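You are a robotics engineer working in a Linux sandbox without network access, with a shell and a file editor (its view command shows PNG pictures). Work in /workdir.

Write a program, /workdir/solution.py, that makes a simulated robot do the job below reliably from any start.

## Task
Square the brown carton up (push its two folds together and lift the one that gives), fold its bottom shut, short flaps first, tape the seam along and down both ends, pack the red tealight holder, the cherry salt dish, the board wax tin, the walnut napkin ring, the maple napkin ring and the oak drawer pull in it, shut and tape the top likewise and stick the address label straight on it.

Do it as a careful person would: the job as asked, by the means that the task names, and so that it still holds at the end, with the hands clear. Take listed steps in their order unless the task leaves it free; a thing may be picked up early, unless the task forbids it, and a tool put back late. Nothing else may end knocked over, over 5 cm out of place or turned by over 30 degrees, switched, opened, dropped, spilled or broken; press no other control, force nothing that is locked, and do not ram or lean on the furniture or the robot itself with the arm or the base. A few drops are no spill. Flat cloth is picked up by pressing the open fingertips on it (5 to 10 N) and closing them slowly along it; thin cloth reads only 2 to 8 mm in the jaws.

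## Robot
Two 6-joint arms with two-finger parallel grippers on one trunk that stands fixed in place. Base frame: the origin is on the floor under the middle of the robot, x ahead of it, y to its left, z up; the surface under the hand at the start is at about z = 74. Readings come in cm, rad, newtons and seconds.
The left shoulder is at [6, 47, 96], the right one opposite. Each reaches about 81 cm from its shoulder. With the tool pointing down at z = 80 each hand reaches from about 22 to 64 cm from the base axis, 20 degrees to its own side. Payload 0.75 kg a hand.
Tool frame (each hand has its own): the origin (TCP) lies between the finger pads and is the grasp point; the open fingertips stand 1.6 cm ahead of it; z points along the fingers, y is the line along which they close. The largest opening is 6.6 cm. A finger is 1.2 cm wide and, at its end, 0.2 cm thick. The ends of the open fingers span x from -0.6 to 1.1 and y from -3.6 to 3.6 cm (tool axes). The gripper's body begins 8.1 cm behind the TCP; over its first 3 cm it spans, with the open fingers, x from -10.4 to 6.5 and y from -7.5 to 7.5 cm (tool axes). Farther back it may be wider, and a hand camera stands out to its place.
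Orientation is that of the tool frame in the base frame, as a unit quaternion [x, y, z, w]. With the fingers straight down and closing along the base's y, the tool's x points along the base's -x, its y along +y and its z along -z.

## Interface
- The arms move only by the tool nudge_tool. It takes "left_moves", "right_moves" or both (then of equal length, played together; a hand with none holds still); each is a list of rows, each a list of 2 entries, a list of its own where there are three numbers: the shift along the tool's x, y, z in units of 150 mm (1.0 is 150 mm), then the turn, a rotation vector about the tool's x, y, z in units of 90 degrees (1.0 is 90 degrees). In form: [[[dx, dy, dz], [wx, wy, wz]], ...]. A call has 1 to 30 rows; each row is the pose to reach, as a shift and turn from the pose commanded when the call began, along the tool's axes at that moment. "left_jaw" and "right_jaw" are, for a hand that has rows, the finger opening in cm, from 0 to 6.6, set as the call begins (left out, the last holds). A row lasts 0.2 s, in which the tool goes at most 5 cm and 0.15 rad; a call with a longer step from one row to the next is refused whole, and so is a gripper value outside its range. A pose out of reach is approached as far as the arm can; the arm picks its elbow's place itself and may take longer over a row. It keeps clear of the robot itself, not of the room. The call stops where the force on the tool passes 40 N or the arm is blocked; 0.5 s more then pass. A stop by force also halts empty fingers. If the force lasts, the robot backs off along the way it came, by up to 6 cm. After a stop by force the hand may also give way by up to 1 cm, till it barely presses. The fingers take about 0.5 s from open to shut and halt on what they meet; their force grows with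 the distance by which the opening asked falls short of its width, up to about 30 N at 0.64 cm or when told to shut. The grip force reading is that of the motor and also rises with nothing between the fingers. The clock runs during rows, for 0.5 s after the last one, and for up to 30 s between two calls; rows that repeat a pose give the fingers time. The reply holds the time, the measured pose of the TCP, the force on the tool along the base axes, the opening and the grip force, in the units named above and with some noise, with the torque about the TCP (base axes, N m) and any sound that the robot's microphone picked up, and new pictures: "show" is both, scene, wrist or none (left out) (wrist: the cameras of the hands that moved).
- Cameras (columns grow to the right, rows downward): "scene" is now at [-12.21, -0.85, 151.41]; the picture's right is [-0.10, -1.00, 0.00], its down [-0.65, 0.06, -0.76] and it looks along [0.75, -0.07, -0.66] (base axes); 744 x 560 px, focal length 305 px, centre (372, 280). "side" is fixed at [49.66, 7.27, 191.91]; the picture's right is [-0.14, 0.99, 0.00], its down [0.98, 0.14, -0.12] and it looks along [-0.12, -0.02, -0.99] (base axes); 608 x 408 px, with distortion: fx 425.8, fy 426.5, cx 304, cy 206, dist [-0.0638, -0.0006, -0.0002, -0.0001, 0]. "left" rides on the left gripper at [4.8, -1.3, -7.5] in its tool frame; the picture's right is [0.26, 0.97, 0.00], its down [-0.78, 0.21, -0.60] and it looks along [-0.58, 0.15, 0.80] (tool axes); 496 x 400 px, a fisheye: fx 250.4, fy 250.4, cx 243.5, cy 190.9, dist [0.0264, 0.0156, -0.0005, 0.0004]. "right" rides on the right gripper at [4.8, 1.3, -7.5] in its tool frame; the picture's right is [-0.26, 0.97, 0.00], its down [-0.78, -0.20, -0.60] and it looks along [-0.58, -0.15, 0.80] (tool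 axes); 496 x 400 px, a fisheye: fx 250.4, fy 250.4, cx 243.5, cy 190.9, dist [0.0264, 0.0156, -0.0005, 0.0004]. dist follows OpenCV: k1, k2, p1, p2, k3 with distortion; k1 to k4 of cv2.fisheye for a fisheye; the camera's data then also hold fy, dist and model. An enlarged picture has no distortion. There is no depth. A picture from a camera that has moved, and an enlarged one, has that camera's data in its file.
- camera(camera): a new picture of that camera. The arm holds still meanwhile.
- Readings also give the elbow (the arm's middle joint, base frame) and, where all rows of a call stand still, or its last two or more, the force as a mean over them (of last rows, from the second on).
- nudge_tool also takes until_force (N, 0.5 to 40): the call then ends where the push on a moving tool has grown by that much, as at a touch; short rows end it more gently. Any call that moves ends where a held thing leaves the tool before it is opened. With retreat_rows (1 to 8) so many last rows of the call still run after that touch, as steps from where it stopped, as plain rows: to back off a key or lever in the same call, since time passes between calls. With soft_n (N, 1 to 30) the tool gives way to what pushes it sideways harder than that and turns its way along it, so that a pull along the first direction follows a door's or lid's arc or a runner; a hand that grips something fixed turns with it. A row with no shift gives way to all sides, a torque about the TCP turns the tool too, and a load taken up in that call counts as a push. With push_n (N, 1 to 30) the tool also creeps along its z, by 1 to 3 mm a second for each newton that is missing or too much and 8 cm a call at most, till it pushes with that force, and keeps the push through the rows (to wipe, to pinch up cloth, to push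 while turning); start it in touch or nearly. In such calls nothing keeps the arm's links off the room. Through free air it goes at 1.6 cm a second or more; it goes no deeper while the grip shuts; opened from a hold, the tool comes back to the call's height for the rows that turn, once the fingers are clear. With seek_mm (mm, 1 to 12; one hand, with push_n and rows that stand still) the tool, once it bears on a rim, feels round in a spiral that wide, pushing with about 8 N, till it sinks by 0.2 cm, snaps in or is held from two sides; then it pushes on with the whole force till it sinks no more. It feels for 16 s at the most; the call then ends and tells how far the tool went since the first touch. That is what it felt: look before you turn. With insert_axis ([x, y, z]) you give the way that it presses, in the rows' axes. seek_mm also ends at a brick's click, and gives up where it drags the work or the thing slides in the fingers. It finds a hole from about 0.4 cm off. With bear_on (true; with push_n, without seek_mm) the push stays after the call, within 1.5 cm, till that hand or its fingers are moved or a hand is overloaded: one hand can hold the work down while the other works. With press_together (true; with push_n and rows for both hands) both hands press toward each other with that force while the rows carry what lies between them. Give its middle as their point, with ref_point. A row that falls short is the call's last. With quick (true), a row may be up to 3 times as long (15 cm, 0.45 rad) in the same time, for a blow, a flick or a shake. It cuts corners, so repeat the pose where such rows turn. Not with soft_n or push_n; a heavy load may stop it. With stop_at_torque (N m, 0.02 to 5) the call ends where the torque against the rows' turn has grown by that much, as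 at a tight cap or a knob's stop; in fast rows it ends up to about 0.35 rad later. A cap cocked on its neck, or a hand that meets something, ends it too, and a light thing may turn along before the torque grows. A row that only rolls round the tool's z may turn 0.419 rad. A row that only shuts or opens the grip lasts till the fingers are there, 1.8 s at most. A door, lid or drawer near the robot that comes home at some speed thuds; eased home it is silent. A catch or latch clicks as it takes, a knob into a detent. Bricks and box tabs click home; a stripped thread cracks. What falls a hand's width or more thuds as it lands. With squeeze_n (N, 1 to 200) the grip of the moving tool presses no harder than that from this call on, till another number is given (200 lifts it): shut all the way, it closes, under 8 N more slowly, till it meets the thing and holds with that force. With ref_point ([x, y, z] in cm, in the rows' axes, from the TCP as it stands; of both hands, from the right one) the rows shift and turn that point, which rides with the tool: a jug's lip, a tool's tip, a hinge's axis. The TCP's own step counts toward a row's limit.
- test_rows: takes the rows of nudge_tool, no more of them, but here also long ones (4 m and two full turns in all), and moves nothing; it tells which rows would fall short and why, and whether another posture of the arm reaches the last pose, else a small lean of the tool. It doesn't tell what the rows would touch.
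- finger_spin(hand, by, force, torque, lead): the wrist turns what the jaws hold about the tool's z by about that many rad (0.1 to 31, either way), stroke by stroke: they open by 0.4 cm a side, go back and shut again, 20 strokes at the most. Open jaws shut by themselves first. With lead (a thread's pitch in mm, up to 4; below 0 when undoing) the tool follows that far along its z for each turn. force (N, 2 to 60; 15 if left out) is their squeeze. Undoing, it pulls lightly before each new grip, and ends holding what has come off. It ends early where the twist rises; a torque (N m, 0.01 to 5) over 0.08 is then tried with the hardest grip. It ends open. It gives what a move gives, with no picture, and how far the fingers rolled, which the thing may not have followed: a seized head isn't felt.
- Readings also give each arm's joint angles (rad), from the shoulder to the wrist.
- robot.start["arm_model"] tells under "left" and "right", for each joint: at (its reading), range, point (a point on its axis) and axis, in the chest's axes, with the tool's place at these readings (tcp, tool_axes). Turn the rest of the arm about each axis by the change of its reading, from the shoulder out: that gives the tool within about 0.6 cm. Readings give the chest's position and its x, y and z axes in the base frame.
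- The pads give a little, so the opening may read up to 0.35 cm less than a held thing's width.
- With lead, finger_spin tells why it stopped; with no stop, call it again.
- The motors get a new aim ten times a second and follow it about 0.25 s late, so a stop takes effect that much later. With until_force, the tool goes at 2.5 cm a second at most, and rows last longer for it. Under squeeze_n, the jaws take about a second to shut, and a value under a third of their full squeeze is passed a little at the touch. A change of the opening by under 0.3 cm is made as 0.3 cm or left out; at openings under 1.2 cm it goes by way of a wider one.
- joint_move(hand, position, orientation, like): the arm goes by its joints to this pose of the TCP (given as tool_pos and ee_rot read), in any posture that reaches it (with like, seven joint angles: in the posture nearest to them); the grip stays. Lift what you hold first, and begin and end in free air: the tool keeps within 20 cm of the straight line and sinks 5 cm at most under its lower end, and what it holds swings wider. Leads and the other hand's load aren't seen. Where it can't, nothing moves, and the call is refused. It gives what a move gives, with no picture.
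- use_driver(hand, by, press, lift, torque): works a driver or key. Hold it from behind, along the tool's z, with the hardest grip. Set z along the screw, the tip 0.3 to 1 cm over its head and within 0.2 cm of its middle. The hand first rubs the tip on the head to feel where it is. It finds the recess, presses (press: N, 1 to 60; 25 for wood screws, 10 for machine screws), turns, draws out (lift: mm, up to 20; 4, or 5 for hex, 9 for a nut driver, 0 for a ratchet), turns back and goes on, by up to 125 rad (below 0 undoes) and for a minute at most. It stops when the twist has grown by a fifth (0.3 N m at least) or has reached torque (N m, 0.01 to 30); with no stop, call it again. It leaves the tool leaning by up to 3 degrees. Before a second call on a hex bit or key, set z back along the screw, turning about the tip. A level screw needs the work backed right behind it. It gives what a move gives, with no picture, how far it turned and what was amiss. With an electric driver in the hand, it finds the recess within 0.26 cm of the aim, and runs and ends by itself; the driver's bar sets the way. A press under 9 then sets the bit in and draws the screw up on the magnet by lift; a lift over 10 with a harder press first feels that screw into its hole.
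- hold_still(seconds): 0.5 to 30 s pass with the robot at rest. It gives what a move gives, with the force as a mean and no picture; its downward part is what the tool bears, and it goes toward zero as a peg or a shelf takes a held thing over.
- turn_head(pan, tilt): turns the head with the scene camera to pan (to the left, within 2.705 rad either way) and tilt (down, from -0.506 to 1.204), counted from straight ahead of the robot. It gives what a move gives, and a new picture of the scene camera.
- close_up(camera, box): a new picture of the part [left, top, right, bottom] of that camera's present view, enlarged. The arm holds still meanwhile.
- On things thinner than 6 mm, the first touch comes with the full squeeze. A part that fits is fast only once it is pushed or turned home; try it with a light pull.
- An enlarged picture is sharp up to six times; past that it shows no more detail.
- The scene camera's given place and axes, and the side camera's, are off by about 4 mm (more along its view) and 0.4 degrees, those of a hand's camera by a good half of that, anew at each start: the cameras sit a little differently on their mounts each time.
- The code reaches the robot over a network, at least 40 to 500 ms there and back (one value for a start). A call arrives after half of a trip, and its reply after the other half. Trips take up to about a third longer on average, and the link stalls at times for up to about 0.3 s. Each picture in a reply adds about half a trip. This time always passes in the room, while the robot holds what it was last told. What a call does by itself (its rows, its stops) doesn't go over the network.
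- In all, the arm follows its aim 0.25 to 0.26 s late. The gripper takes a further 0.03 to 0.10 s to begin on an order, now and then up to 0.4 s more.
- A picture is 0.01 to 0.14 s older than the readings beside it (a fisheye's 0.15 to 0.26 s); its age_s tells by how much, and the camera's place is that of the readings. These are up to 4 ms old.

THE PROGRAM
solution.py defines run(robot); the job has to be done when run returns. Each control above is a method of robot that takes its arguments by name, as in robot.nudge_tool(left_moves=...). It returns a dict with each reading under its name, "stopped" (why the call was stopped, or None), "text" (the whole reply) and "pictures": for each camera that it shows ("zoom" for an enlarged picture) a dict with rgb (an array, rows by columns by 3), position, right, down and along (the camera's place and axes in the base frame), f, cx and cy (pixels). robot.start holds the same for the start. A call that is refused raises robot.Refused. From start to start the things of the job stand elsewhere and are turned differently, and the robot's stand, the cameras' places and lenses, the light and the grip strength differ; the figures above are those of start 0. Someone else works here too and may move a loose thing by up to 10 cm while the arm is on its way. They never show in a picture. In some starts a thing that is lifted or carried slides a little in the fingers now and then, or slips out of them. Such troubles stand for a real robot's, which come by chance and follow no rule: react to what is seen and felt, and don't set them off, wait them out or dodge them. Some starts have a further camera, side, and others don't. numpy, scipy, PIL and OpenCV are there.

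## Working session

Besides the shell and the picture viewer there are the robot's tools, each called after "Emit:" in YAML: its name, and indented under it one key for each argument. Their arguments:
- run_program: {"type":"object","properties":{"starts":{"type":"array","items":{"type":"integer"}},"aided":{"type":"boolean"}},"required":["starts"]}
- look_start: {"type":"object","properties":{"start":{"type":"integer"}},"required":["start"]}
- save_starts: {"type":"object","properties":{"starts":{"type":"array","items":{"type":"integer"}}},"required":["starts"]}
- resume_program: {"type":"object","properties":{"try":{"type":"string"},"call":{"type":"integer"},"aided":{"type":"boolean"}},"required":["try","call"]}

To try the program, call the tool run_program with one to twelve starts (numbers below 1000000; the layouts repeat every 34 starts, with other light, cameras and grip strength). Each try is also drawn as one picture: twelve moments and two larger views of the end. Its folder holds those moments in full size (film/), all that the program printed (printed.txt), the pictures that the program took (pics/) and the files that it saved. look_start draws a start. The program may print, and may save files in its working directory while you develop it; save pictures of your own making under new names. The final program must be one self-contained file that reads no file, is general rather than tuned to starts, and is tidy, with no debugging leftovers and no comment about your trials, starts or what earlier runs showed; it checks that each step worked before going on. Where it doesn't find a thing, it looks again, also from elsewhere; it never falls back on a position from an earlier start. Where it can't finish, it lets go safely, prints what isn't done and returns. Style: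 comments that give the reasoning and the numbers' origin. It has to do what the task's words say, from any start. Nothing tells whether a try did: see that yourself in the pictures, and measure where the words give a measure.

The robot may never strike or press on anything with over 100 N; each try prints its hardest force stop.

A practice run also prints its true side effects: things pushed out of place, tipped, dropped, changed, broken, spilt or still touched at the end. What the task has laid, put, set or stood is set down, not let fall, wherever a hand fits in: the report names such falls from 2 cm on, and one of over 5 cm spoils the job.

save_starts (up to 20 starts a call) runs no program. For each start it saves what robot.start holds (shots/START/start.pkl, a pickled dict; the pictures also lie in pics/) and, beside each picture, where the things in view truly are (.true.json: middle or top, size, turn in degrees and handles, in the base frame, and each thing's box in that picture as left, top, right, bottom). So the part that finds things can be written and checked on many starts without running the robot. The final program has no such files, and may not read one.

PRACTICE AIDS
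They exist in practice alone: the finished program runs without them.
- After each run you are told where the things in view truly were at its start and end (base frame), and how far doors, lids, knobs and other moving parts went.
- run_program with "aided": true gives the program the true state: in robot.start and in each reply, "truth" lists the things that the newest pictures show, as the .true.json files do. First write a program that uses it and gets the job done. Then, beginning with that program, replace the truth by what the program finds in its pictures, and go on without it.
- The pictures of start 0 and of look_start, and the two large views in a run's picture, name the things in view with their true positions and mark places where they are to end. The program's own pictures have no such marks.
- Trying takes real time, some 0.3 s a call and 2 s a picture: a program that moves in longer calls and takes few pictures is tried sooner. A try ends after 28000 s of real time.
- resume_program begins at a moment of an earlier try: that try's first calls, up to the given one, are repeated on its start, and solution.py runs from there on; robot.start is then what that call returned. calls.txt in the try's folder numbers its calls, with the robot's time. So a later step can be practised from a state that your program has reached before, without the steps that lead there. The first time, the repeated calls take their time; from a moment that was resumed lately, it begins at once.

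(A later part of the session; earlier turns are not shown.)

Emit:
run_program:
  starts: [1,2,3,4,7,8,9,10,11,12]
  aided: true

```text
start 1: the program ran to its end; ended at 913 s after 387 calls; force stops 0; side effects: none; picture: runs/078_start1/film.png
truly, at the start (base frame, cm): brown carton middle [46.4, 7.9, 74.2], turned -90.0 degrees; red tealight holder middle [68.3, 32.9, 76.9], turned -138.0 degrees; brown carton inside top [42.0, 7.8, 82.3], turned -90.0 degrees; cherry salt dish middle [50.1, 39.9, 76.7], turned -138.0 degrees; board wax tin middle [61.8, 27.0, 76.3], turned -138.0 degrees; walnut napkin ring middle [56.6, 45.8, 76.7], turned -138.0 degrees; maple napkin ring middle [55.9, 33.4, 76.7], turned -138.0 degrees; oak drawer pull middle [62.5, 39.4, 76.9], turned -138.0 degrees; address label middle [51.2, -45.9, 81.5], turned -92.0 degrees; brown carton back bottom flap middle [37.4, -8.2, 75.1], turned to 0.0 degrees (shut 90.0, open 0.0); brown carton front bottom flap middle [37.3, 7.8, 74.2], turned to 0.0 degrees (shut 90.0, open 0.0); brown carton left bottom flap middle [37.7, 10.8, 74.8], turned to 0.0 degrees (shut 90.0, open 0.0); brown carton back wall middle [46.5, -8.1, 75.1], turned to 178.0 degrees (shut 90.0, open 0.0); brown carton left wall middle [46.4, 10.9, 74.8], turned to 2.0 degrees (shut 90.0, open 0.0); order board middle [59.2, 36.4, 74.6], turned -138.0 degrees; brown carton back top flap middle [55.6, -8.1, 75.1], turned to 0.0 degrees (shut 90.0, open 0.0)
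truly, at the end (base frame, cm): brown carton middle [32.2, -7.6, 79.2], turned 150.0 degrees; red tealight holder middle [38.7, 2.9, 76.0], turned -121.0 degrees; brown carton inside top [36.3, -0.4, 74.8], turned 150.0 degrees; cherry salt dish middle [32.8, 6.4, 76.2], turned -125.0 degrees; board wax tin middle [43.3, -0.4, 75.9], turned -129.0 degrees; walnut napkin ring middle [29.3, -0.3, 76.2], turned -138.0 degrees; maple napkin ring middle [39.8, -6.0, 76.2], turned -137.0 degrees; oak drawer pull middle [34.5, -3.2, 76.1], turned -137.0 degrees; address label middle [34.1, -3.8, 84.5], turned 61.0 degrees; label feeder middle [54.5, -46.0, 77.7], turned -92.0 degrees; red tape gun middle [49.8, -27.7, 76.9], turned -2.0 degrees
truly, parts that move: brown carton back bottom flap turns from 90 (shut) to 0 (open) degrees: 0 at the start, -5.2 to 90.3 on the way, 90 at the end; brown carton front bottom flap turns from 90 (shut) to 0 (open) degrees: 0 at the start, -1.4 to 90.4 on the way, 90 at the end; brown carton left bottom flap turns from 90 (shut) to 0 (open) degrees: 0 at the start, 0 to 155 on the way, 89.7 at the end; brown carton back wall turns from 90 (shut) to 0 (open) degrees: 178 at the start, 45 to 178 on the way, 90.1 at the end; brown carton left wall turns from 90 (shut) to 0 (open) degrees: 2 at the start, 2 to 135 on the way, 89.9 at the end; brown carton back top flap turns from 90 (shut) to 0 (open) degrees: 0 at the start, -86.2 to 90.3 on the way, 89.5 at the end; brown carton left top flap turns from 90 (shut) to 0 (open) degrees: 0 at the start, 0 to 138.7 on the way, 90 at the end; brown carton front top flap turns from 90 (shut) to 0 (open) degrees: 0 at the start, -86.8 to 90.3 on the way, 90.2 at the end

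start 2: the program ran to its end; ended at 822 s after 372 calls; force stops 0; side effects: order label is still touched; picture: runs/078_start2/film.png
truly, at the start (base frame, cm): brown carton middle [47.5, 6.7, 74.2], turned -99.0 degrees; red tealight holder middle [54.6, 38.9, 76.9], turned -88.0 degrees; brown carton inside top [43.1, 7.4, 82.3], turned -99.0 degrees; cherry salt dish middle [37.6, 29.3, 76.7], turned -88.0 degrees; board wax tin middle [55.0, 30.1, 76.3], turned -88.0 degrees; walnut napkin ring middle [37.2, 38.1, 76.7], turned -88.0 degrees; maple napkin ring middle [46.3, 29.7, 76.7], turned -88.0 degrees; oak drawer pull middle [45.9, 38.5, 76.9], turned -88.0 degrees; address label middle [56.0, -47.8, 81.5], turned -126.0 degrees; brown carton back bottom flap middle [36.1, -7.7, 75.1], turned to 0.0 degrees (shut 90.0, open 0.0); brown carton back wall middle [45.1, -9.1, 75.1], turned to 178.0 degrees (shut 90.0, open 0.0); order board middle [46.1, 34.1, 74.6], turned -88.0 degrees; brown carton front bottom flap middle [38.4, 8.1, 74.2], turned to 0.0 degrees (shut 90.0, open 0.0); brown carton left bottom flap middle [39.3, 11.0, 74.8], turned to 0.0 degrees (shut 90.0, open 0.0); brown carton back top flap middle [54.1, -10.5, 75.1], turned to 0.0 degrees (shut 90.0, open 0.0); brown carton left wall middle [47.9, 9.7, 74.8], turned to 2.0 degrees (shut 90.0, open 0.0)
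truly, at the end (base frame, cm): brown carton middle [32.0, -7.2, 79.2], turned 149.0 degrees; red tealight holder middle [38.7, 3.0, 76.0], turned -124.0 degrees; brown carton inside top [36.3, -0.2, 74.8], turned 149.0 degrees; cherry salt dish middle [33.1, 7.3, 76.2], turned -84.0 degrees; board wax tin middle [43.3, 0.1, 75.9], turned -82.0 degrees; walnut napkin ring middle [29.1, 0.4, 76.2], turned -91.0 degrees; maple napkin ring middle [39.7, -6.0, 76.2], turned -77.0 degrees; oak drawer pull middle [34.5, -2.9, 76.1], turned -92.0 degrees; address label middle [51.9, -45.1, 93.6], turned -126.0 degrees; label feeder middle [58.6, -49.7, 77.7], turned -126.0 degrees; red tape gun middle [44.2, -28.5, 76.9], turned -8.0 degrees; order board middle [46.1, 34.1, 74.6], turned -88.0 degrees; brown carton left wall middle [45.9, -6.0, 79.2], turned to 89.9 degrees (shut 90.0, open 0.0); brown carton left top flap middle [42.4, -3.9, 83.9], turned to 90.0 degrees (shut 90.0, open 0.0); brown carton front top flap middle [34.2, -3.7, 84.3], turned to 90.2 degrees (shut 90.0, open 0.0); brown carton left bottom flap middle [42.4, -3.9, 74.5], turned to 89.7 degrees (shut 90.0, open 0.0)
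truly, parts that move: brown carton back bottom flap turns from 90 (shut) to 0 (open) degrees: 0 at the start, -5.6 to 90.3 on the way, 90 at the end; brown carton back wall turns from 90 (shut) to 0 (open) degrees: 178 at the start, 45 to 178 on the way, 90.1 at the end; brown carton front bottom flap turns from 90 (shut) to 0 (open) degrees: 0 at the start, -0.4 to 90.3 on the way, 90 at the end; brown carton left bottom flap turns from 90 (shut) to 0 (open) degrees: 0 at the start, 0 to 152.4 on the way, 89.7 at the end; brown carton back top flap turns from 90 (shut) to 0 (open) degrees: 0 at the start, -87.3 to 90.3 on the way, 90.3 at the end; brown carton left wall turns from 90 (shut) to 0 (open) degrees: 2 at the start, 2 to 135 on the way, 89.9 at the end; brown carton left top flap turns from 90 (shut) to 0 (open) degrees: 0 at the start, 0 to 138.8 on the way, 90 at the end; brown carton front top flap turns from 90 (shut) to 0 (open) degrees: 0 at the start, -88.3 to 90.3 on the way, 90.2 at the end

start 3: the program ran to its end; ended at 306 s after 145 calls; force stops 0; side effects: carton back bottom is still touched; carton front bottom is still touched; picture: runs/078_start3/film.png
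truly, at the start (base frame, cm): brown carton middle [33.4, 4.9, 74.2], turned -77.0 degrees; red tealight holder middle [37.6, 45.4, 76.9], turned -5.0 degrees; brown carton inside top [29.0, 3.9, 82.3], turned -77.0 degrees; cherry salt dish middle [44.7, 27.3, 76.7], turned -5.0 degrees; board wax tin middle [46.4, 44.6, 76.3], turned -5.0 degrees; walnut napkin ring middle [36.0, 28.1, 76.7], turned -5.0 degrees; maple napkin ring middle [45.5, 36.0, 76.7], turned -5.0 degrees; oak drawer pull middle [36.8, 36.8, 76.9], turned -5.0 degrees; address label middle [45.7, -47.4, 81.5], turned -115.0 degrees; order board middle [41.2, 36.4, 74.6], turned -5.0 degrees; brown carton front bottom flap middle [24.5, 2.8, 74.2], turned to 0.0 degrees (shut 90.0, open 0.0); brown carton left bottom flap middle [24.2, 5.8, 74.8], turned to 0.0 degrees (shut 90.0, open 0.0); brown carton left wall middle [32.7, 7.8, 74.8], turned to 2.0 degrees (shut 90.0, open 0.0); brown carton back bottom flap middle [28.1, -12.8, 75.1], turned to 0.0 degrees (shut 90.0, open 0.0); brown carton back wall middle [37.0, -10.7, 75.1], turned to 178.0 degrees (shut 90.0, open 0.0); brown carton left top flap middle [41.2, 9.8, 74.8], turned to 0.0 degrees (shut 90.0, open 0.0)
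truly, at the end (base frame, cm): brown carton middle [31.6, -6.3, 87.1], turned -28.0 degrees; red tealight holder middle [37.6, 45.5, 76.9], turned -5.0 degrees; cherry salt dish middle [44.7, 27.3, 76.7], turned -5.0 degrees; board wax tin middle [46.3, 44.6, 76.3], turned -5.0 degrees; walnut napkin ring middle [36.0, 28.1, 76.7], turned -5.0 degrees; maple napkin ring middle [45.5, 36.0, 76.7], turned -5.0 degrees; oak drawer pull middle [36.8, 36.8, 76.9], turned -5.0 degrees; address label middle [45.7, -47.4, 81.5], turned -115.0 degrees; brown carton left bottom flap middle [29.0, 4.4, 91.8], turned to 90.0 degrees (shut 90.0, open 0.0); brown carton back bottom flap middle [37.1, 4.7, 92.2], turned to 90.3 degrees (shut 90.0, open 0.0); brown carton front bottom flap middle [33.5, -2.7, 92.2], turned to 90.3 degrees (shut 90.0, open 0.0); red tape gun middle [35.7, -29.9, 76.9], turned 5.0 degrees; brown carton left wall middle [25.4, 6.2, 87.1], turned to 90.8 degrees (shut 90.0, open 0.0); brown carton back wall middle [39.0, 8.3, 87.1], turned to 89.2 degrees (shut 90.0, open 0.0); brown carton left top flap middle [25.4, 6.2, 78.4], turned to 0.9 degrees (shut 90.0, open 0.0); brown carton back top flap middle [38.9, 8.2, 78.0], turned to 1.3 degrees (shut 90.0, open 0.0)
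truly, parts that move: brown carton front bottom flap turns from 90 (shut) to 0 (open) degrees: 0 at the start, -3 to 90.4 on the way, 90.3 at the end; brown carton left bottom flap turns from 90 (shut) to 0 (open) degrees: 0 at the start, 0 to 149.2 on the way, 90 at the end; brown carton left wall turns from 90 (shut) to 0 (open) degrees: 2 at the start, 2 to 135 on the way, 90.8 at the end; brown carton back bottom flap turns from 90 (shut) to 0 (open) degrees: 0 at the start, -6.6 to 90.3 on the way, 90.3 at the end; brown carton back wall turns from 90 (shut) to 0 (open) degrees: 178 at the start, 45 to 178 on the way, 89.2 at the end; brown carton left top flap turns from 90 (shut) to 0 (open) degrees: 0 at the start, -0.4 to 0.9 on the way, 0.9 at the end; brown carton front top flap turns from 90 (shut) to 0 (open) degrees: 0 at the start, 0 to 0 on the way, 0 at the end; brown carton back top flap turns from 90 (shut) to 0 (open) degrees: 0 at the start, 0 to 1.3 on the way, 1.3 at the end

start 4: the program ran to its end; ended at 664 s after 300 calls; force stops 1, the hardest at 40 N; side effects: carton back top is still touched; carton front top is still touched; picture: runs/078_start4/film.png
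truly, at the start (base frame, cm): red tealight holder middle [35.0, 35.7, 76.9], turned 107.0 degrees; brown carton inside top [40.0, 14.5, 82.3], turned -106.0 degrees; cherry salt dish middle [49.2, 49.1, 76.7], turned 107.0 degrees; board wax tin middle [32.5, 44.2, 76.3], turned 107.0 degrees; walnut napkin ring middle [51.7, 40.7, 76.7], turned 107.0 degrees; maple napkin ring middle [40.8, 46.6, 76.7], turned 107.0 degrees; oak drawer pull middle [43.3, 38.2, 76.9], turned 107.0 degrees; address label middle [49.7, -41.0, 81.5], turned -90.0 degrees; brown carton back bottom flap middle [31.1, 0.4, 75.1], turned to 0.0 degrees (shut 90.0, open 0.0); brown carton back wall middle [39.9, -2.1, 75.1], turned to 178.0 degrees (shut 90.0, open 0.0); brown carton front bottom flap middle [35.5, 15.8, 74.2], turned to 0.0 degrees (shut 90.0, open 0.0); brown carton back top flap middle [48.7, -4.6, 75.1], turned to 0.0 degrees (shut 90.0, open 0.0); brown carton left bottom flap middle [36.6, 18.6, 74.8], turned to 0.0 degrees (shut 90.0, open 0.0); brown carton left wall middle [45.1, 16.2, 74.8], turned to 2.0 degrees (shut 90.0, open 0.0); order board middle [42.1, 42.4, 74.6], turned 107.0 degrees; brown carton front top flap middle [53.0, 10.8, 74.2], turned to 0.0 degrees (shut 90.0, open 0.0)
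truly, at the end (base frame, cm): brown carton middle [32.5, -4.9, 79.2], turned 140.0 degrees; red tealight holder middle [40.4, 4.4, 76.1], turned 135.0 degrees; brown carton inside top [37.7, 1.3, 74.8], turned 140.0 degrees; cherry salt dish middle [35.4, 8.9, 76.2], turned 99.0 degrees; board wax tin middle [44.6, 0.2, 75.9], turned 125.0 degrees; walnut napkin ring middle [31.2, 2.8, 76.2], turned 95.0 degrees; maple napkin ring middle [40.3, -5.0, 76.2], turned 107.0 degrees; oak drawer pull middle [35.6, -1.1, 76.1], turned 94.0 degrees; address label middle [49.7, -41.0, 81.5], turned -90.0 degrees; brown carton front top flap middle [33.8, -3.3, 87.8], turned to 31.8 degrees (shut 90.0, open 0.0); brown carton back top flap middle [41.8, 6.1, 87.9], turned to 28.3 degrees (shut 90.0, open 0.0); brown carton left top flap middle [43.2, -3.2, 84.3], turned to 85.2 degrees (shut 90.0, open 0.0); brown carton back wall middle [43.0, 7.6, 79.2], turned to 90.1 degrees (shut 90.0, open 0.0); brown carton right top flap middle [32.3, 5.9, 84.3], turned to 85.1 degrees (shut 90.0, open 0.0); brown carton front bottom flap middle [35.1, -1.8, 74.2], turned to 90.1 degrees (shut 90.0, open 0.0); brown carton left wall middle [46.3, -5.8, 79.2], turned to 89.9 degrees (shut 90.0, open 0.0)
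truly, parts that move: brown carton back bottom flap turns from 90 (shut) to 0 (open) degrees: 0 at the start, -5 to 90.3 on the way, 90.1 at the end; brown carton back wall turns from 90 (shut) to 0 (open) degrees: 178 at the start, 45 to 178 on the way, 90.1 at the end; brown carton front bottom flap turns from 90 (shut) to 0 (open) degrees: 0 at the start, -2.4 to 90.3 on the way, 90.1 at the end; brown carton back top flap turns from 90 (shut) to 0 (open) degrees: 0 at the start, -87.5 to 29.7 on the way, 28.3 at the end; brown carton left bottom flap turns from 90 (shut) to 0 (open) degrees: 0 at the start, 0 to 153.8 on the way, 89.8 at the end; brown carton left wall turns from 90 (shut) to 0 (open) degrees: 2 at the start, 2 to 135 on the way, 89.9 at the end; brown carton front top flap turns from 90 (shut) to 0 (open) degrees: 0 at the start, -86 to 31.9 on the way, 31.8 at the end; brown carton left top flap turns from 90 (shut) to 0 (open) degrees: 0 at the start, 0 to 138.8 on the way, 85.2 at the end

start 7: the program ran to its end; ended at 724 s after 316 calls; force stops 1, the hardest at 40 N; side effects: carton back top is still touched; carton front top is still touched; picture: runs/078_start7/film.png
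truly, at the start (base frame, cm): red tealight holder middle [58.1, 25.1, 76.9], turned 170.0 degrees; brown carton inside top [41.4, 5.4, 82.3], turned -92.0 degrees; cherry salt dish middle [52.5, 43.8, 76.7], turned 170.0 degrees; board wax tin middle [49.4, 26.7, 76.3], turned 170.0 degrees; walnut napkin ring middle [61.2, 42.2, 76.7], turned 170.0 degrees; maple napkin ring middle [51.0, 35.2, 76.7], turned 170.0 degrees; oak drawer pull middle [59.6, 33.7, 76.9], turned 170.0 degrees; address label middle [47.3, -46.3, 81.5], turned -95.0 degrees; brown carton back bottom flap middle [36.3, -10.5, 75.1], turned to 0.0 degrees (shut 90.0, open 0.0); brown carton front bottom flap middle [36.8, 5.5, 74.2], turned to 0.0 degrees (shut 90.0, open 0.0); brown carton left bottom flap middle [37.2, 8.5, 74.8], turned to 0.0 degrees (shut 90.0, open 0.0); brown carton back wall middle [45.5, -10.8, 75.1], turned to 178.0 degrees (shut 90.0, open 0.0); brown carton left wall middle [46.0, 8.2, 74.8], turned to 2.0 degrees (shut 90.0, open 0.0); order board middle [55.3, 34.4, 74.6], turned 170.0 degrees; brown carton left top flap middle [54.7, 8.0, 74.8], turned to 0.0 degrees (shut 90.0, open 0.0); brown carton back top flap middle [54.6, -11.0, 75.1], turned to 0.0 degrees (shut 90.0, open 0.0)
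truly, at the end (base frame, cm): brown carton middle [31.9, -5.5, 79.2], turned 142.0 degrees; red tealight holder middle [39.7, 4.3, 76.1], turned 135.0 degrees; brown carton inside top [36.9, 1.0, 74.8], turned 142.0 degrees; cherry salt dish middle [34.5, 7.8, 76.2], turned 160.0 degrees; board wax tin middle [43.8, -0.1, 75.9], turned 170.0 degrees; walnut napkin ring middle [29.9, 1.8, 76.2], turned -128.0 degrees; maple napkin ring middle [39.5, -5.1, 76.2], turned 171.0 degrees; oak drawer pull middle [34.8, -1.4, 76.1], turned 161.0 degrees; address label middle [47.3, -46.3, 81.5], turned -95.0 degrees; brown carton front top flap middle [33.3, -3.7, 87.7], turned to 33.6 degrees (shut 90.0, open 0.0); brown carton back top flap middle [40.9, 6.1, 88.0], turned to 24.0 degrees (shut 90.0, open 0.0); brown carton left top flap middle [42.5, -3.4, 84.2], turned to 85.4 degrees (shut 90.0, open 0.0); brown carton back wall middle [41.9, 7.4, 79.2], turned to 90.1 degrees (shut 90.0, open 0.0); brown carton right top flap middle [31.3, 5.4, 84.2], turned to 85.4 degrees (shut 90.0, open 0.0); brown carton front bottom flap middle [34.4, -2.3, 74.2], turned to 90.1 degrees (shut 90.0, open 0.0); brown carton left wall middle [45.7, -5.9, 79.2], turned to 89.9 degrees (shut 90.0, open 0.0)
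truly, parts that move: brown carton back bottom flap turns from 90 (shut) to 0 (open) degrees: 0 at the start, -5.9 to 90.3 on the way, 90.1 at the end; brown carton front bottom flap turns from 90 (shut) to 0 (open) degrees: 0 at the start, -3.3 to 90.3 on the way, 90.1 at the end; brown carton left bottom flap turns from 90 (shut) to 0 (open) degrees: 0 at the start, 0 to 153.3 on the way, 89.8 at the end; brown carton back wall turns from 90 (shut) to 0 (open) degrees: 178 at the start, 45 to 178 on the way, 90.1 at the end; brown carton left wall turns from 90 (shut) to 0 (open) degrees: 2 at the start, 2 to 135 on the way, 89.9 at the end; brown carton left top flap turns from 90 (shut) to 0 (open) degrees: 0 at the start, 0 to 138.8 on the way, 85.4 at the end; brown carton back top flap turns from 90 (shut) to 0 (open) degrees: 0 at the start, -87 to 30.9 on the way, 24 at the end; brown carton front top flap turns from 90 (shut) to 0 (open) degrees: 0 at the start, -86.1 to 33.9 on the way, 33.6 at the end

start 8: the program ran to its end; ended at 483 s after 229 calls; force stops 0; side effects: none; picture: runs/078_start8/film.png
truly, at the start (base frame, cm): brown carton middle [49.3, 10.0, 74.2], turned -88.0 degrees; red tealight holder middle [44.8, 30.5, 76.9], turned 137.0 degrees; brown carton inside top [44.9, 9.8, 82.3], turned -88.0 degrees; cherry salt dish middle [50.1, 49.3, 76.7], turned 137.0 degrees; board wax tin middle [38.3, 36.5, 76.3], turned 137.0 degrees; walnut napkin ring middle [56.6, 43.3, 76.7], turned 137.0 degrees; maple napkin ring middle [44.2, 42.9, 76.7], turned 137.0 degrees; oak drawer pull middle [50.7, 36.9, 76.9], turned 137.0 degrees; address label middle [60.2, -42.4, 81.5], turned -100.0 degrees; brown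 carton back bottom flap middle [40.8, -6.3, 75.1], turned to 0.0 degrees (shut 90.0, open 0.0); brown carton back wall middle [49.9, -6.0, 75.1], turned to 178.0 degrees (shut 90.0, open 0.0); brown carton front bottom flap middle [40.2, 9.6, 74.2], turned to 0.0 degrees (shut 90.0, open 0.0); brown carton left bottom flap middle [40.5, 12.7, 74.8], turned to 0.0 degrees (shut 90.0, open 0.0); brown carton left wall middle [49.2, 13.0, 74.8], turned to 2.0 degrees (shut 90.0, open 0.0); red tape gun middle [48.1, -23.5, 76.9], turned 2.0 degrees; brown carton back top flap middle [59.0, -5.7, 75.1], turned to 0.0 degrees (shut 90.0, open 0.0)
truly, at the end (base frame, cm): brown carton middle [31.5, -7.6, 79.2], turned 150.0 degrees; red tealight holder middle [37.3, 2.6, 76.1], turned 151.0 degrees; brown carton inside top [35.6, -0.5, 74.8], turned 150.0 degrees; cherry salt dish middle [32.3, 5.4, 76.2], turned 138.0 degrees; board wax tin middle [38.3, 36.5, 76.3], turned 137.0 degrees; walnut napkin ring middle [56.6, 43.3, 76.7], turned 137.0 degrees; maple napkin ring middle [44.2, 42.9, 76.7], turned 137.0 degrees; oak drawer pull middle [50.7, 36.9, 76.9], turned 137.0 degrees; address label middle [60.2, -42.4, 81.5], turned -100.0 degrees; order board middle [47.5, 39.9, 74.6], turned 137.0 degrees; brown carton back top flap middle [41.1, 9.3, 87.0], turned to -48.0 degrees (shut 90.0, open 0.0); brown carton back wall middle [39.6, 6.7, 79.2], turned to 90.5 degrees (shut 90.0, open 0.0); brown carton right top flap middle [25.9, 5.1, 88.0], turned to 0.0 degrees (shut 90.0, open 0.0); brown carton right wall middle [25.9, 5.2, 79.2], turned to 89.5 degrees (shut 90.0, open 0.0); brown carton back bottom flap middle [37.6, 3.2, 74.2], turned to 90.2 degrees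 (shut 90.0, open 0.0); brown carton front top flap middle [30.0, -10.2, 87.0], turned to -47.7 degrees (shut 90.0, open 0.0)
truly, parts that move: brown carton back bottom flap turns from 90 (shut) to 0 (open) degrees: 0 at the start, -5.3 to 90.4 on the way, 90.2 at the end; brown carton back wall turns from 90 (shut) to 0 (open) degrees: 178 at the start, 45 to 178 on the way, 90.5 at the end; brown carton front bottom flap turns from 90 (shut) to 0 (open) degrees: 0 at the start, -1.5 to 90.4 on the way, 90.2 at the end; brown carton left bottom flap turns from 90 (shut) to 0 (open) degrees: 0 at the start, 0 to 155.4 on the way, 89.9 at the end; brown carton left wall turns from 90 (shut) to 0 (open) degrees: 2 at the start, 2 to 135 on the way, 89.5 at the end; brown carton back top flap turns from 90 (shut) to 0 (open) degrees: 0 at the start, -86.4 to 1 on the way, -48 at the end; brown carton left top flap turns from 90 (shut) to 0 (open) degrees: 0 at the start, 0 to 0.4 on the way, 0.4 at the end; brown carton front top flap turns from 90 (shut) to 0 (open) degrees: 0 at the start, -85.9 to 1.3 on the way, -47.7 at the end

start 9: the program ran to its end; ended at 691 s after 312 calls; force stops 1, the hardest at 40 N; side effects: carton back top is still touched; carton front top is still touched; picture: runs/078_start9/film.png
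truly, at the start (base frame, cm): brown carton middle [42.8, 8.9, 74.2], turned -101.0 degrees; red tealight holder middle [50.5, 34.1, 76.9], turned 100.0 degrees; brown carton inside top [38.4, 9.8, 82.3], turned -101.0 degrees; cherry salt dish middle [66.1, 45.8, 76.7], turned 100.0 degrees; board wax tin middle [48.9, 42.8, 76.3], turned 100.0 degrees; walnut napkin ring middle [67.6, 37.1, 76.7], turned 100.0 degrees; maple napkin ring middle [57.5, 44.3, 76.7], turned 100.0 degrees; oak drawer pull middle [59.0, 35.6, 76.9], turned 100.0 degrees; address label middle [57.6, -47.2, 81.5], turned -80.0 degrees; brown carton back bottom flap middle [30.7, -5.0, 75.1], turned to 0.0 degrees (shut 90.0, open 0.0); brown carton back wall middle [39.6, -6.8, 75.1], turned to 178.0 degrees (shut 90.0, open 0.0); brown carton front bottom flap middle [33.8, 10.7, 74.2], turned to 0.0 degrees (shut 90.0, open 0.0); brown carton left bottom flap middle [34.8, 13.6, 74.8], turned to 0.0 degrees (shut 90.0, open 0.0); brown carton left wall middle [43.4, 11.9, 74.8], turned to 2.0 degrees (shut 90.0, open 0.0); brown carton back top flap middle [48.6, -8.6, 75.1], turned to 0.0 degrees (shut 90.0, open 0.0); brown carton front top flap middle [51.8, 7.1, 74.2], turned to 0.0 degrees (shut 90.0, open 0.0)
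truly, at the end (base frame, cm): brown carton middle [32.3, -4.7, 79.2], turned 139.0 degrees; red tealight holder middle [40.5, 4.5, 76.1], turned 44.0 degrees; brown carton inside top [37.7, 1.5, 74.8], turned 139.0 degrees; cherry salt dish middle [35.7, 9.1, 76.2], turned -158.0 degrees; board wax tin middle [44.3, 0.2, 75.9], turned 89.0 degrees; walnut napkin ring middle [31.0, 2.9, 76.2], turned -162.0 degrees; maple napkin ring middle [39.9, -4.8, 76.2], turned 92.0 degrees; oak drawer pull middle [35.3, -0.8, 76.1], turned 89.0 degrees; address label middle [57.6, -47.2, 81.5], turned -80.0 degrees; brown carton front top flap middle [33.6, -3.2, 87.9], turned to 28.7 degrees (shut 90.0, open 0.0); brown carton back top flap middle [41.7, 6.2, 87.9], turned to 28.9 degrees (shut 90.0, open 0.0); brown carton left top flap middle [43.1, -3.1, 84.3], turned to 84.7 degrees (shut 90.0, open 0.0); brown carton back wall middle [43.0, 7.7, 79.2], turned to 90.1 degrees (shut 90.0, open 0.0); brown carton right top flap middle [32.3, 6.1, 84.3], turned to 84.7 degrees (shut 90.0, open 0.0); brown carton front bottom flap middle [35.0, -1.6, 74.2], turned to 90.1 degrees (shut 90.0, open 0.0); brown carton left wall middle [46.2, -5.8, 79.2], turned to 89.9 degrees (shut 90.0, open 0.0)
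truly, parts that move: brown carton back bottom flap turns from 90 (shut) to 0 (open) degrees: 0 at the start, -5.6 to 90.3 on the way, 90.1 at the end; brown carton back wall turns from 90 (shut) to 0 (open) degrees: 178 at the start, 45 to 178 on the way, 90.1 at the end; brown carton front bottom flap turns from 90 (shut) to 0 (open) degrees: 0 at the start, -2.1 to 90.3 on the way, 90.1 at the end; brown carton left bottom flap turns from 90 (shut) to 0 (open) degrees: 0 at the start, 0 to 152.4 on the way, 89.8 at the end; brown carton left wall turns from 90 (shut) to 0 (open) degrees: 2 at the start, 2 to 135 on the way, 89.9 at the end; brown carton back top flap turns from 90 (shut) to 0 (open) degrees: 0 at the start, -87.1 to 29.1 on the way, 28.9 at the end; brown carton front top flap turns from 90 (shut) to 0 (open) degrees: 0 at the start, -87.1 to 28.8 on the way, 28.7 at the end; brown carton left top flap turns from 90 (shut) to 0 (open) degrees: 0 at the start, 0 to 138.8 on the way, 84.7 at the end

start 10: the program ran to its end; ended at 869 s after 386 calls; force stops 0; side effects: none; picture: runs/078_start10/film.png
truly, at the start (base frame, cm): red tealight holder middle [60.0, 30.0, 76.9], turned -144.0 degrees; brown carton inside top [41.8, 6.4, 82.3], turned -105.0 degrees; cherry salt dish middle [42.7, 39.0, 76.7], turned -144.0 degrees; board wax tin middle [52.9, 24.9, 76.3], turned -144.0 degrees; walnut napkin ring middle [49.8, 44.1, 76.7], turned -144.0 degrees; maple napkin ring middle [47.8, 31.9, 76.7], turned -144.0 degrees; oak drawer pull middle [54.9, 37.1, 76.9], turned -144.0 degrees; address label middle [44.9, -47.7, 81.5], turned -124.0 degrees; brown carton back bottom flap middle [33.1, -7.8, 75.1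], turned to 0.0 degrees (shut 90.0, open 0.0); brown carton back wall middle [42.0, -10.2, 75.1], turned to 178.0 degrees (shut 90.0, open 0.0); brown carton front bottom flap middle [37.3, 7.6, 74.2], turned to 0.0 degrees (shut 90.0, open 0.0); brown carton left bottom flap middle [38.4, 10.4, 74.8], turned to 0.0 degrees (shut 90.0, open 0.0); brown carton left wall middle [46.9, 8.2, 74.8], turned to 2.0 degrees (shut 90.0, open 0.0); brown carton back top flap middle [50.8, -12.6, 75.1], turned to 0.0 degrees (shut 90.0, open 0.0); brown carton front top flap middle [54.9, 2.9, 74.2], turned to 0.0 degrees (shut 90.0, open 0.0); brown carton left top flap middle [55.3, 5.9, 74.8], turned to 0.0 degrees (shut 90.0, open 0.0)
truly, at the end (base frame, cm): brown carton middle [31.4, -5.7, 79.2], turned 144.0 degrees; red tealight holder middle [39.0, 4.1, 76.0], turned -130.0 degrees; brown carton inside top [36.3, 0.9, 74.8], turned 144.0 degrees; cherry salt dish middle [33.7, 8.0, 76.2], turned -149.0 degrees; board wax tin middle [43.1, 0.1, 75.9], turned -172.0 degrees; walnut napkin ring middle [29.9, 1.6, 76.2], turned -152.0 degrees; maple napkin ring middle [39.3, -5.4, 76.2], turned -141.0 degrees; oak drawer pull middle [34.5, -1.9, 76.1], turned -154.0 degrees; address label middle [33.7, -2.0, 84.5], turned 53.0 degrees; label feeder middle [47.7, -49.6, 77.7], turned -124.0 degrees; red tape gun middle [47.1, -29.1, 76.9], turned -9.0 degrees; order board middle [51.4, 34.5, 74.6], turned -144.0 degrees; brown carton right wall middle [27.3, 7.6, 79.2], turned to 89.9 degrees (shut 90.0, open 0.0); brown carton right top flap middle [30.6, 5.1, 83.9], turned to 90.0 degrees (shut 90.0, open 0.0)
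truly, parts that move: brown carton back bottom flap turns from 90 (shut) to 0 (open) degrees: 0 at the start, -5.3 to 90.4 on the way, 90 at the end; brown carton back wall turns from 90 (shut) to 0 (open) degrees: 178 at the start, 45 to 178 on the way, 90.1 at the end; brown carton front bottom flap turns from 90 (shut) to 0 (open) degrees: 0 at the start, -2.9 to 90.4 on the way, 90 at the end; brown carton left bottom flap turns from 90 (shut) to 0 (open) degrees: 0 at the start, 0 to 151.3 on the way, 89.7 at the end; brown carton left wall turns from 90 (shut) to 0 (open) degrees: 2 at the start, 2 to 135 on the way, 89.9 at the end; brown carton back top flap turns from 90 (shut) to 0 (open) degrees: 0 at the start, -86 to 90.3 on the way, 90.2 at the end; brown carton front top flap turns from 90 (shut) to 0 (open) degrees: 0 at the start, -86.5 to 90.3 on the way, 90.3 at the end; brown carton left top flap turns from 90 (shut) to 0 (open) degrees: 0 at the start, 0 to 138.7 on the way, 90 at the end

start 11: the program ran to its end; ended at 874 s after 379 calls; force stops 0; side effects: order label is still touched; picture: runs/078_start11/film.png
truly, at the start (base frame, cm): brown carton middle [47.0, 6.0, 74.2], turned -89.0 degrees; red tealight holder middle [49.2, 26.8, 76.9], turned 123.0 degrees; brown carton inside top [42.5, 5.9, 82.3], turned -89.0 degrees; cherry salt dish middle [59.0, 43.6, 76.7], turned 123.0 degrees; board wax tin middle [44.4, 34.1, 76.3], turned 123.0 degrees; walnut napkin ring middle [63.8, 36.3, 76.7], turned 123.0 degrees; maple napkin ring middle [51.7, 38.9, 76.7], turned 123.0 degrees; oak drawer pull middle [56.5, 31.5, 76.9], turned 123.0 degrees; address label middle [43.1, -50.2, 81.5], turned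 -58.0 degrees; brown carton front bottom flap middle [37.9, 5.8, 74.2], turned to 0.0 degrees (shut 90.0, open 0.0); brown carton left bottom flap middle [38.2, 8.9, 74.8], turned to 0.0 degrees (shut 90.0, open 0.0); brown carton back bottom flap middle [38.1, -10.1, 75.1], turned to 0.0 degrees (shut 90.0, open 0.0); brown carton left wall middle [47.0, 9.0, 74.8], turned to 2.0 degrees (shut 90.0, open 0.0); brown carton back wall middle [47.2, -10.0, 75.1], turned to 178.0 degrees (shut 90.0, open 0.0); order board middle [54.1, 35.2, 74.6], turned 123.0 degrees; brown carton left top flap middle [55.7, 9.1, 74.8], turned to 0.0 degrees (shut 90.0, open 0.0)
truly, at the end (base frame, cm): brown carton middle [31.1, -6.4, 79.2], turned 144.0 degrees; red tealight holder middle [38.5, 3.5, 76.0], turned 141.0 degrees; brown carton inside top [35.9, 0.2, 74.8], turned 144.0 degrees; cherry salt dish middle [33.4, 7.6, 76.2], turned 178.0 degrees; board wax tin middle [43.0, -0.5, 75.9], turned 135.0 degrees; walnut napkin ring middle [29.0, 1.1, 76.2], turned -136.0 degrees; maple napkin ring middle [38.7, -5.6, 76.2], turned 116.0 degrees; oak drawer pull middle [33.7, -2.4, 76.1], turned 117.0 degrees; address label middle [38.9, -52.7, 93.2], turned -55.0 degrees; label feeder middle [45.9, -48.5, 77.7], turned -58.0 degrees; red tape gun middle [42.4, -27.4, 76.9], turned -8.0 degrees; order board middle [54.1, 35.2, 74.6], turned 123.0 degrees; brown carton right top flap middle [30.1, 4.4, 83.9], turned to 90.0 degrees (shut 90.0, open 0.0); brown carton right wall middle [26.9, 6.8, 79.2], turned to 89.9 degrees (shut 90.0, open 0.0)
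truly, parts that move: brown carton front bottom flap turns from 90 (shut) to 0 (open) degrees: 0 at the start, -1.5 to 90.3 on the way, 90 at the end; brown carton left bottom flap turns from 90 (shut) to 0 (open) degrees: 0 at the start, 0 to 151 on the way, 89.7 at the end; brown carton back bottom flap turns from 90 (shut) to 0 (open) degrees: 0 at the start, -6.3 to 90.3 on the way, 90 at the end; brown carton left wall turns from 90 (shut) to 0 (open) degrees: 2 at the start, 2 to 135 on the way, 89.9 at the end; brown carton back wall turns from 90 (shut) to 0 (open) degrees: 178 at the start, 45 to 178 on the way, 90.1 at the end; brown carton left top flap turns from 90 (shut) to 0 (open) degrees: 0 at the start, 0 to 138.8 on the way, 90 at the end; brown carton front top flap turns from 90 (shut) to 0 (open) degrees: 0 at the start, -86.9 to 90.3 on the way, 90.2 at the end; brown carton right bottom flap turns from 90 (shut) to 0 (open) degrees: -0 at the start, -0 to 149.4 on the way, 89.8 at the end

start 12: the program ran to its end; ended at 301 s after 135 calls; force stops 0; side effects: carton back bottom is still touched; carton front bottom is still touched; order gun is still touched; picture: runs/078_start12/film.png
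truly, at the start (base frame, cm): brown carton middle [47.0, -4.0, 74.2], turned -90.0 degrees; red tealight holder middle [63.2, 30.4, 76.9], turned -114.0 degrees; brown carton inside top [42.5, -4.0, 82.3], turned -90.0 degrees; cherry salt dish middle [43.8, 29.4, 76.7], turned -114.0 degrees; board wax tin middle [59.7, 22.4, 76.3], turned -114.0 degrees; walnut napkin ring middle [47.3, 37.4, 76.7], turned -114.0 degrees; maple napkin ring middle [51.7, 25.9, 76.7], turned -114.0 degrees; oak drawer pull middle [55.3, 33.9, 76.9], turned -114.0 degrees; address label middle [54.7, -56.0, 81.5], turned -90.0 degrees; brown carton left bottom flap middle [38.3, -1.0, 74.8], turned to 0.0 degrees (shut 90.0, open 0.0); brown carton front bottom flap middle [37.9, -4.0, 74.2], turned to 0.0 degrees (shut 90.0, open 0.0); brown carton back bottom flap middle [37.9, -20.0, 75.1], turned to 0.0 degrees (shut 90.0, open 0.0); brown carton left wall middle [47.0, -1.0, 74.8], turned to 2.0 degrees (shut 90.0, open 0.0); order board middle [53.5, 29.9, 74.6], turned -114.0 degrees; brown carton back wall middle [47.0, -20.0, 75.1], turned to 178.0 degrees (shut 90.0, open 0.0); brown carton left top flap middle [55.7, -1.0, 74.8], turned to 0.0 degrees (shut 90.0, open 0.0)
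truly, at the end (base frame, cm): brown carton middle [32.4, -6.3, 87.1], turned -28.0 degrees; red tealight holder middle [63.2, 30.4, 76.9], turned -114.0 degrees; cherry salt dish middle [43.8, 29.4, 76.7], turned -114.0 degrees; board wax tin middle [59.7, 22.4, 76.3], turned -114.0 degrees; walnut napkin ring middle [47.3, 37.4, 76.7], turned -114.0 degrees; maple napkin ring middle [51.7, 25.9, 76.7], turned -114.0 degrees; oak drawer pull middle [55.3, 33.9, 76.9], turned -114.0 degrees; address label middle [54.7, -56.0, 81.5], turned -90.0 degrees; brown carton left bottom flap middle [30.0, 4.2, 91.7], turned to 91.2 degrees (shut 90.0, open 0.0); brown carton front bottom flap middle [34.3, -2.7, 92.2], turned to 90.3 degrees (shut 90.0, open 0.0); brown carton back bottom flap middle [38.3, 4.6, 92.2], turned to 90.3 degrees (shut 90.0, open 0.0); red tape gun middle [48.0, -41.9, 76.9], turned 0.0 degrees; brown carton left wall middle [26.4, 6.2, 87.1], turned to 89.4 degrees (shut 90.0, open 0.0); brown carton back wall middle [40.2, 8.2, 87.1], turned to 90.6 degrees (shut 90.0, open 0.0); brown carton left top flap middle [26.4, 6.2, 78.4], turned to 0.0 degrees (shut 90.0, open 0.0); brown carton front top flap middle [32.4, -6.2, 78.0], turned to 1.1 degrees (shut 90.0, open 0.0)
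truly, parts that move: brown carton left bottom flap turns from 90 (shut) to 0 (open) degrees: 0 at the start, 0 to 153.7 on the way, 91.2 at the end; brown carton front bottom flap turns from 90 (shut) to 0 (open) degrees: 0 at the start, -0.9 to 90.4 on the way, 90.3 at the end; brown carton back bottom flap turns from 90 (shut) to 0 (open) degrees: 0 at the start, -5.9 to 90.4 on the way, 90.3 at the end; brown carton left wall turns from 90 (shut) to 0 (open) degrees: 2 at the start, 2 to 135 on the way, 89.4 at the end; brown carton back wall turns from 90 (shut) to 0 (open) degrees: 178 at the start, 45 to 178 on the way, 90.6 at the end; brown carton left top flap turns from 90 (shut) to 0 (open) degrees: 0 at the start, 0 to 0 on the way, 0 at the end; brown carton front top flap turns from 90 (shut) to 0 (open) degrees: 0 at the start, 0 to 1.1 on the way, 1.1 at the end; brown carton back top flap turns from 90 (shut) to 0 (open) degrees: 0 at the start, 0 to 0.1 on the way, 0.1 at the end
```

```bash
cd /workdir; for d in $(ls -d runs/078_* | sort -V); do echo "#### $d $(grep -c . $d/log.txt) $(grep '==' $d/log.txt | tail -1)"; grep -E "TROUBLE|stopped|logfail|Error|out of reach" $d/log.txt | cut -c1-220 | head -5; cp $d/places.txt dev/fronts/${d##*start}; done
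```

```text
#### runs/078_start1 139 == label at call 387
#### runs/078_start2 140 == tape2 at call 364
TROUBLE [371] joint_move was refused: it found no way there; nothing moved ['run', 'stick', 'swing', 'call']
#### runs/078_start3 49 == shut1 at call 139
  [145] right hand out of reach, approached as far as the arm can: row 1 (row 1: the arm would meet the robot's body; short by 1.3 cm and 0.017 rad)
TROUBLE [145] a hand fell short of its way ['run', 'take_gun', 'go', 'move']
#### runs/078_start4 108 == pack at call 279
  [300] stopped: stopped in row 3 (right hand): the force on the tool passed its limit at 40 N (the readings are from after the stop); the commanded pose is now the measured one
TROUBLE [300] stopped in row 3 (right hand): the force on the tool passed its limit at 40 N (the readings are from after the stop); the commanded pose is now the measured one ['shut', 'fold_long_flaps', 'hands', 'move']
#### runs/078_start7 111 == pack at call 295
  [316] stopped: stopped in row 3 (right hand): the force on the tool passed its limit at 40 N (the readings are from after the stop); the commanded pose is now the measured one
TROUBLE [316] stopped in row 3 (right hand): the force on the tool passed its limit at 40 N (the readings are from after the stop); the commanded pose is now the measured one ['shut', 'fold_long_flaps', 'hands', 'move']
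#### runs/078_start8 82 == spread at call 201
TROUBLE [229] the left wrist would flip near [38. 36. 88.] ['run', '<genexpr>', 'pick', 'go']
#### runs/078_start9 109 == pack at call 291
  [312] stopped: stopped in row 3 (right hand): the force on the tool passed its limit at 40 N (the readings are from after the stop); the commanded pose is now the measured one
TROUBLE [312] stopped in row 3 (right hand): the force on the tool passed its limit at 40 N (the readings are from after the stop); the commanded pose is now the measured one ['shut', 'fold_long_flaps', 'hands', 'move']
#### runs/078_start10 140 == label at call 386
#### runs/078_start11 142 == tape2 at call 371
TROUBLE [378] joint_move was refused: it found no way there; nothing moved ['run', 'stick', 'swing', 'call']
#### runs/078_start12 47 == shut1 at call 129
TROUBLE [135] the right wrist would flip near [ 42. -43.  78.] ['run', 'take_gun', 'go', 'move']
```

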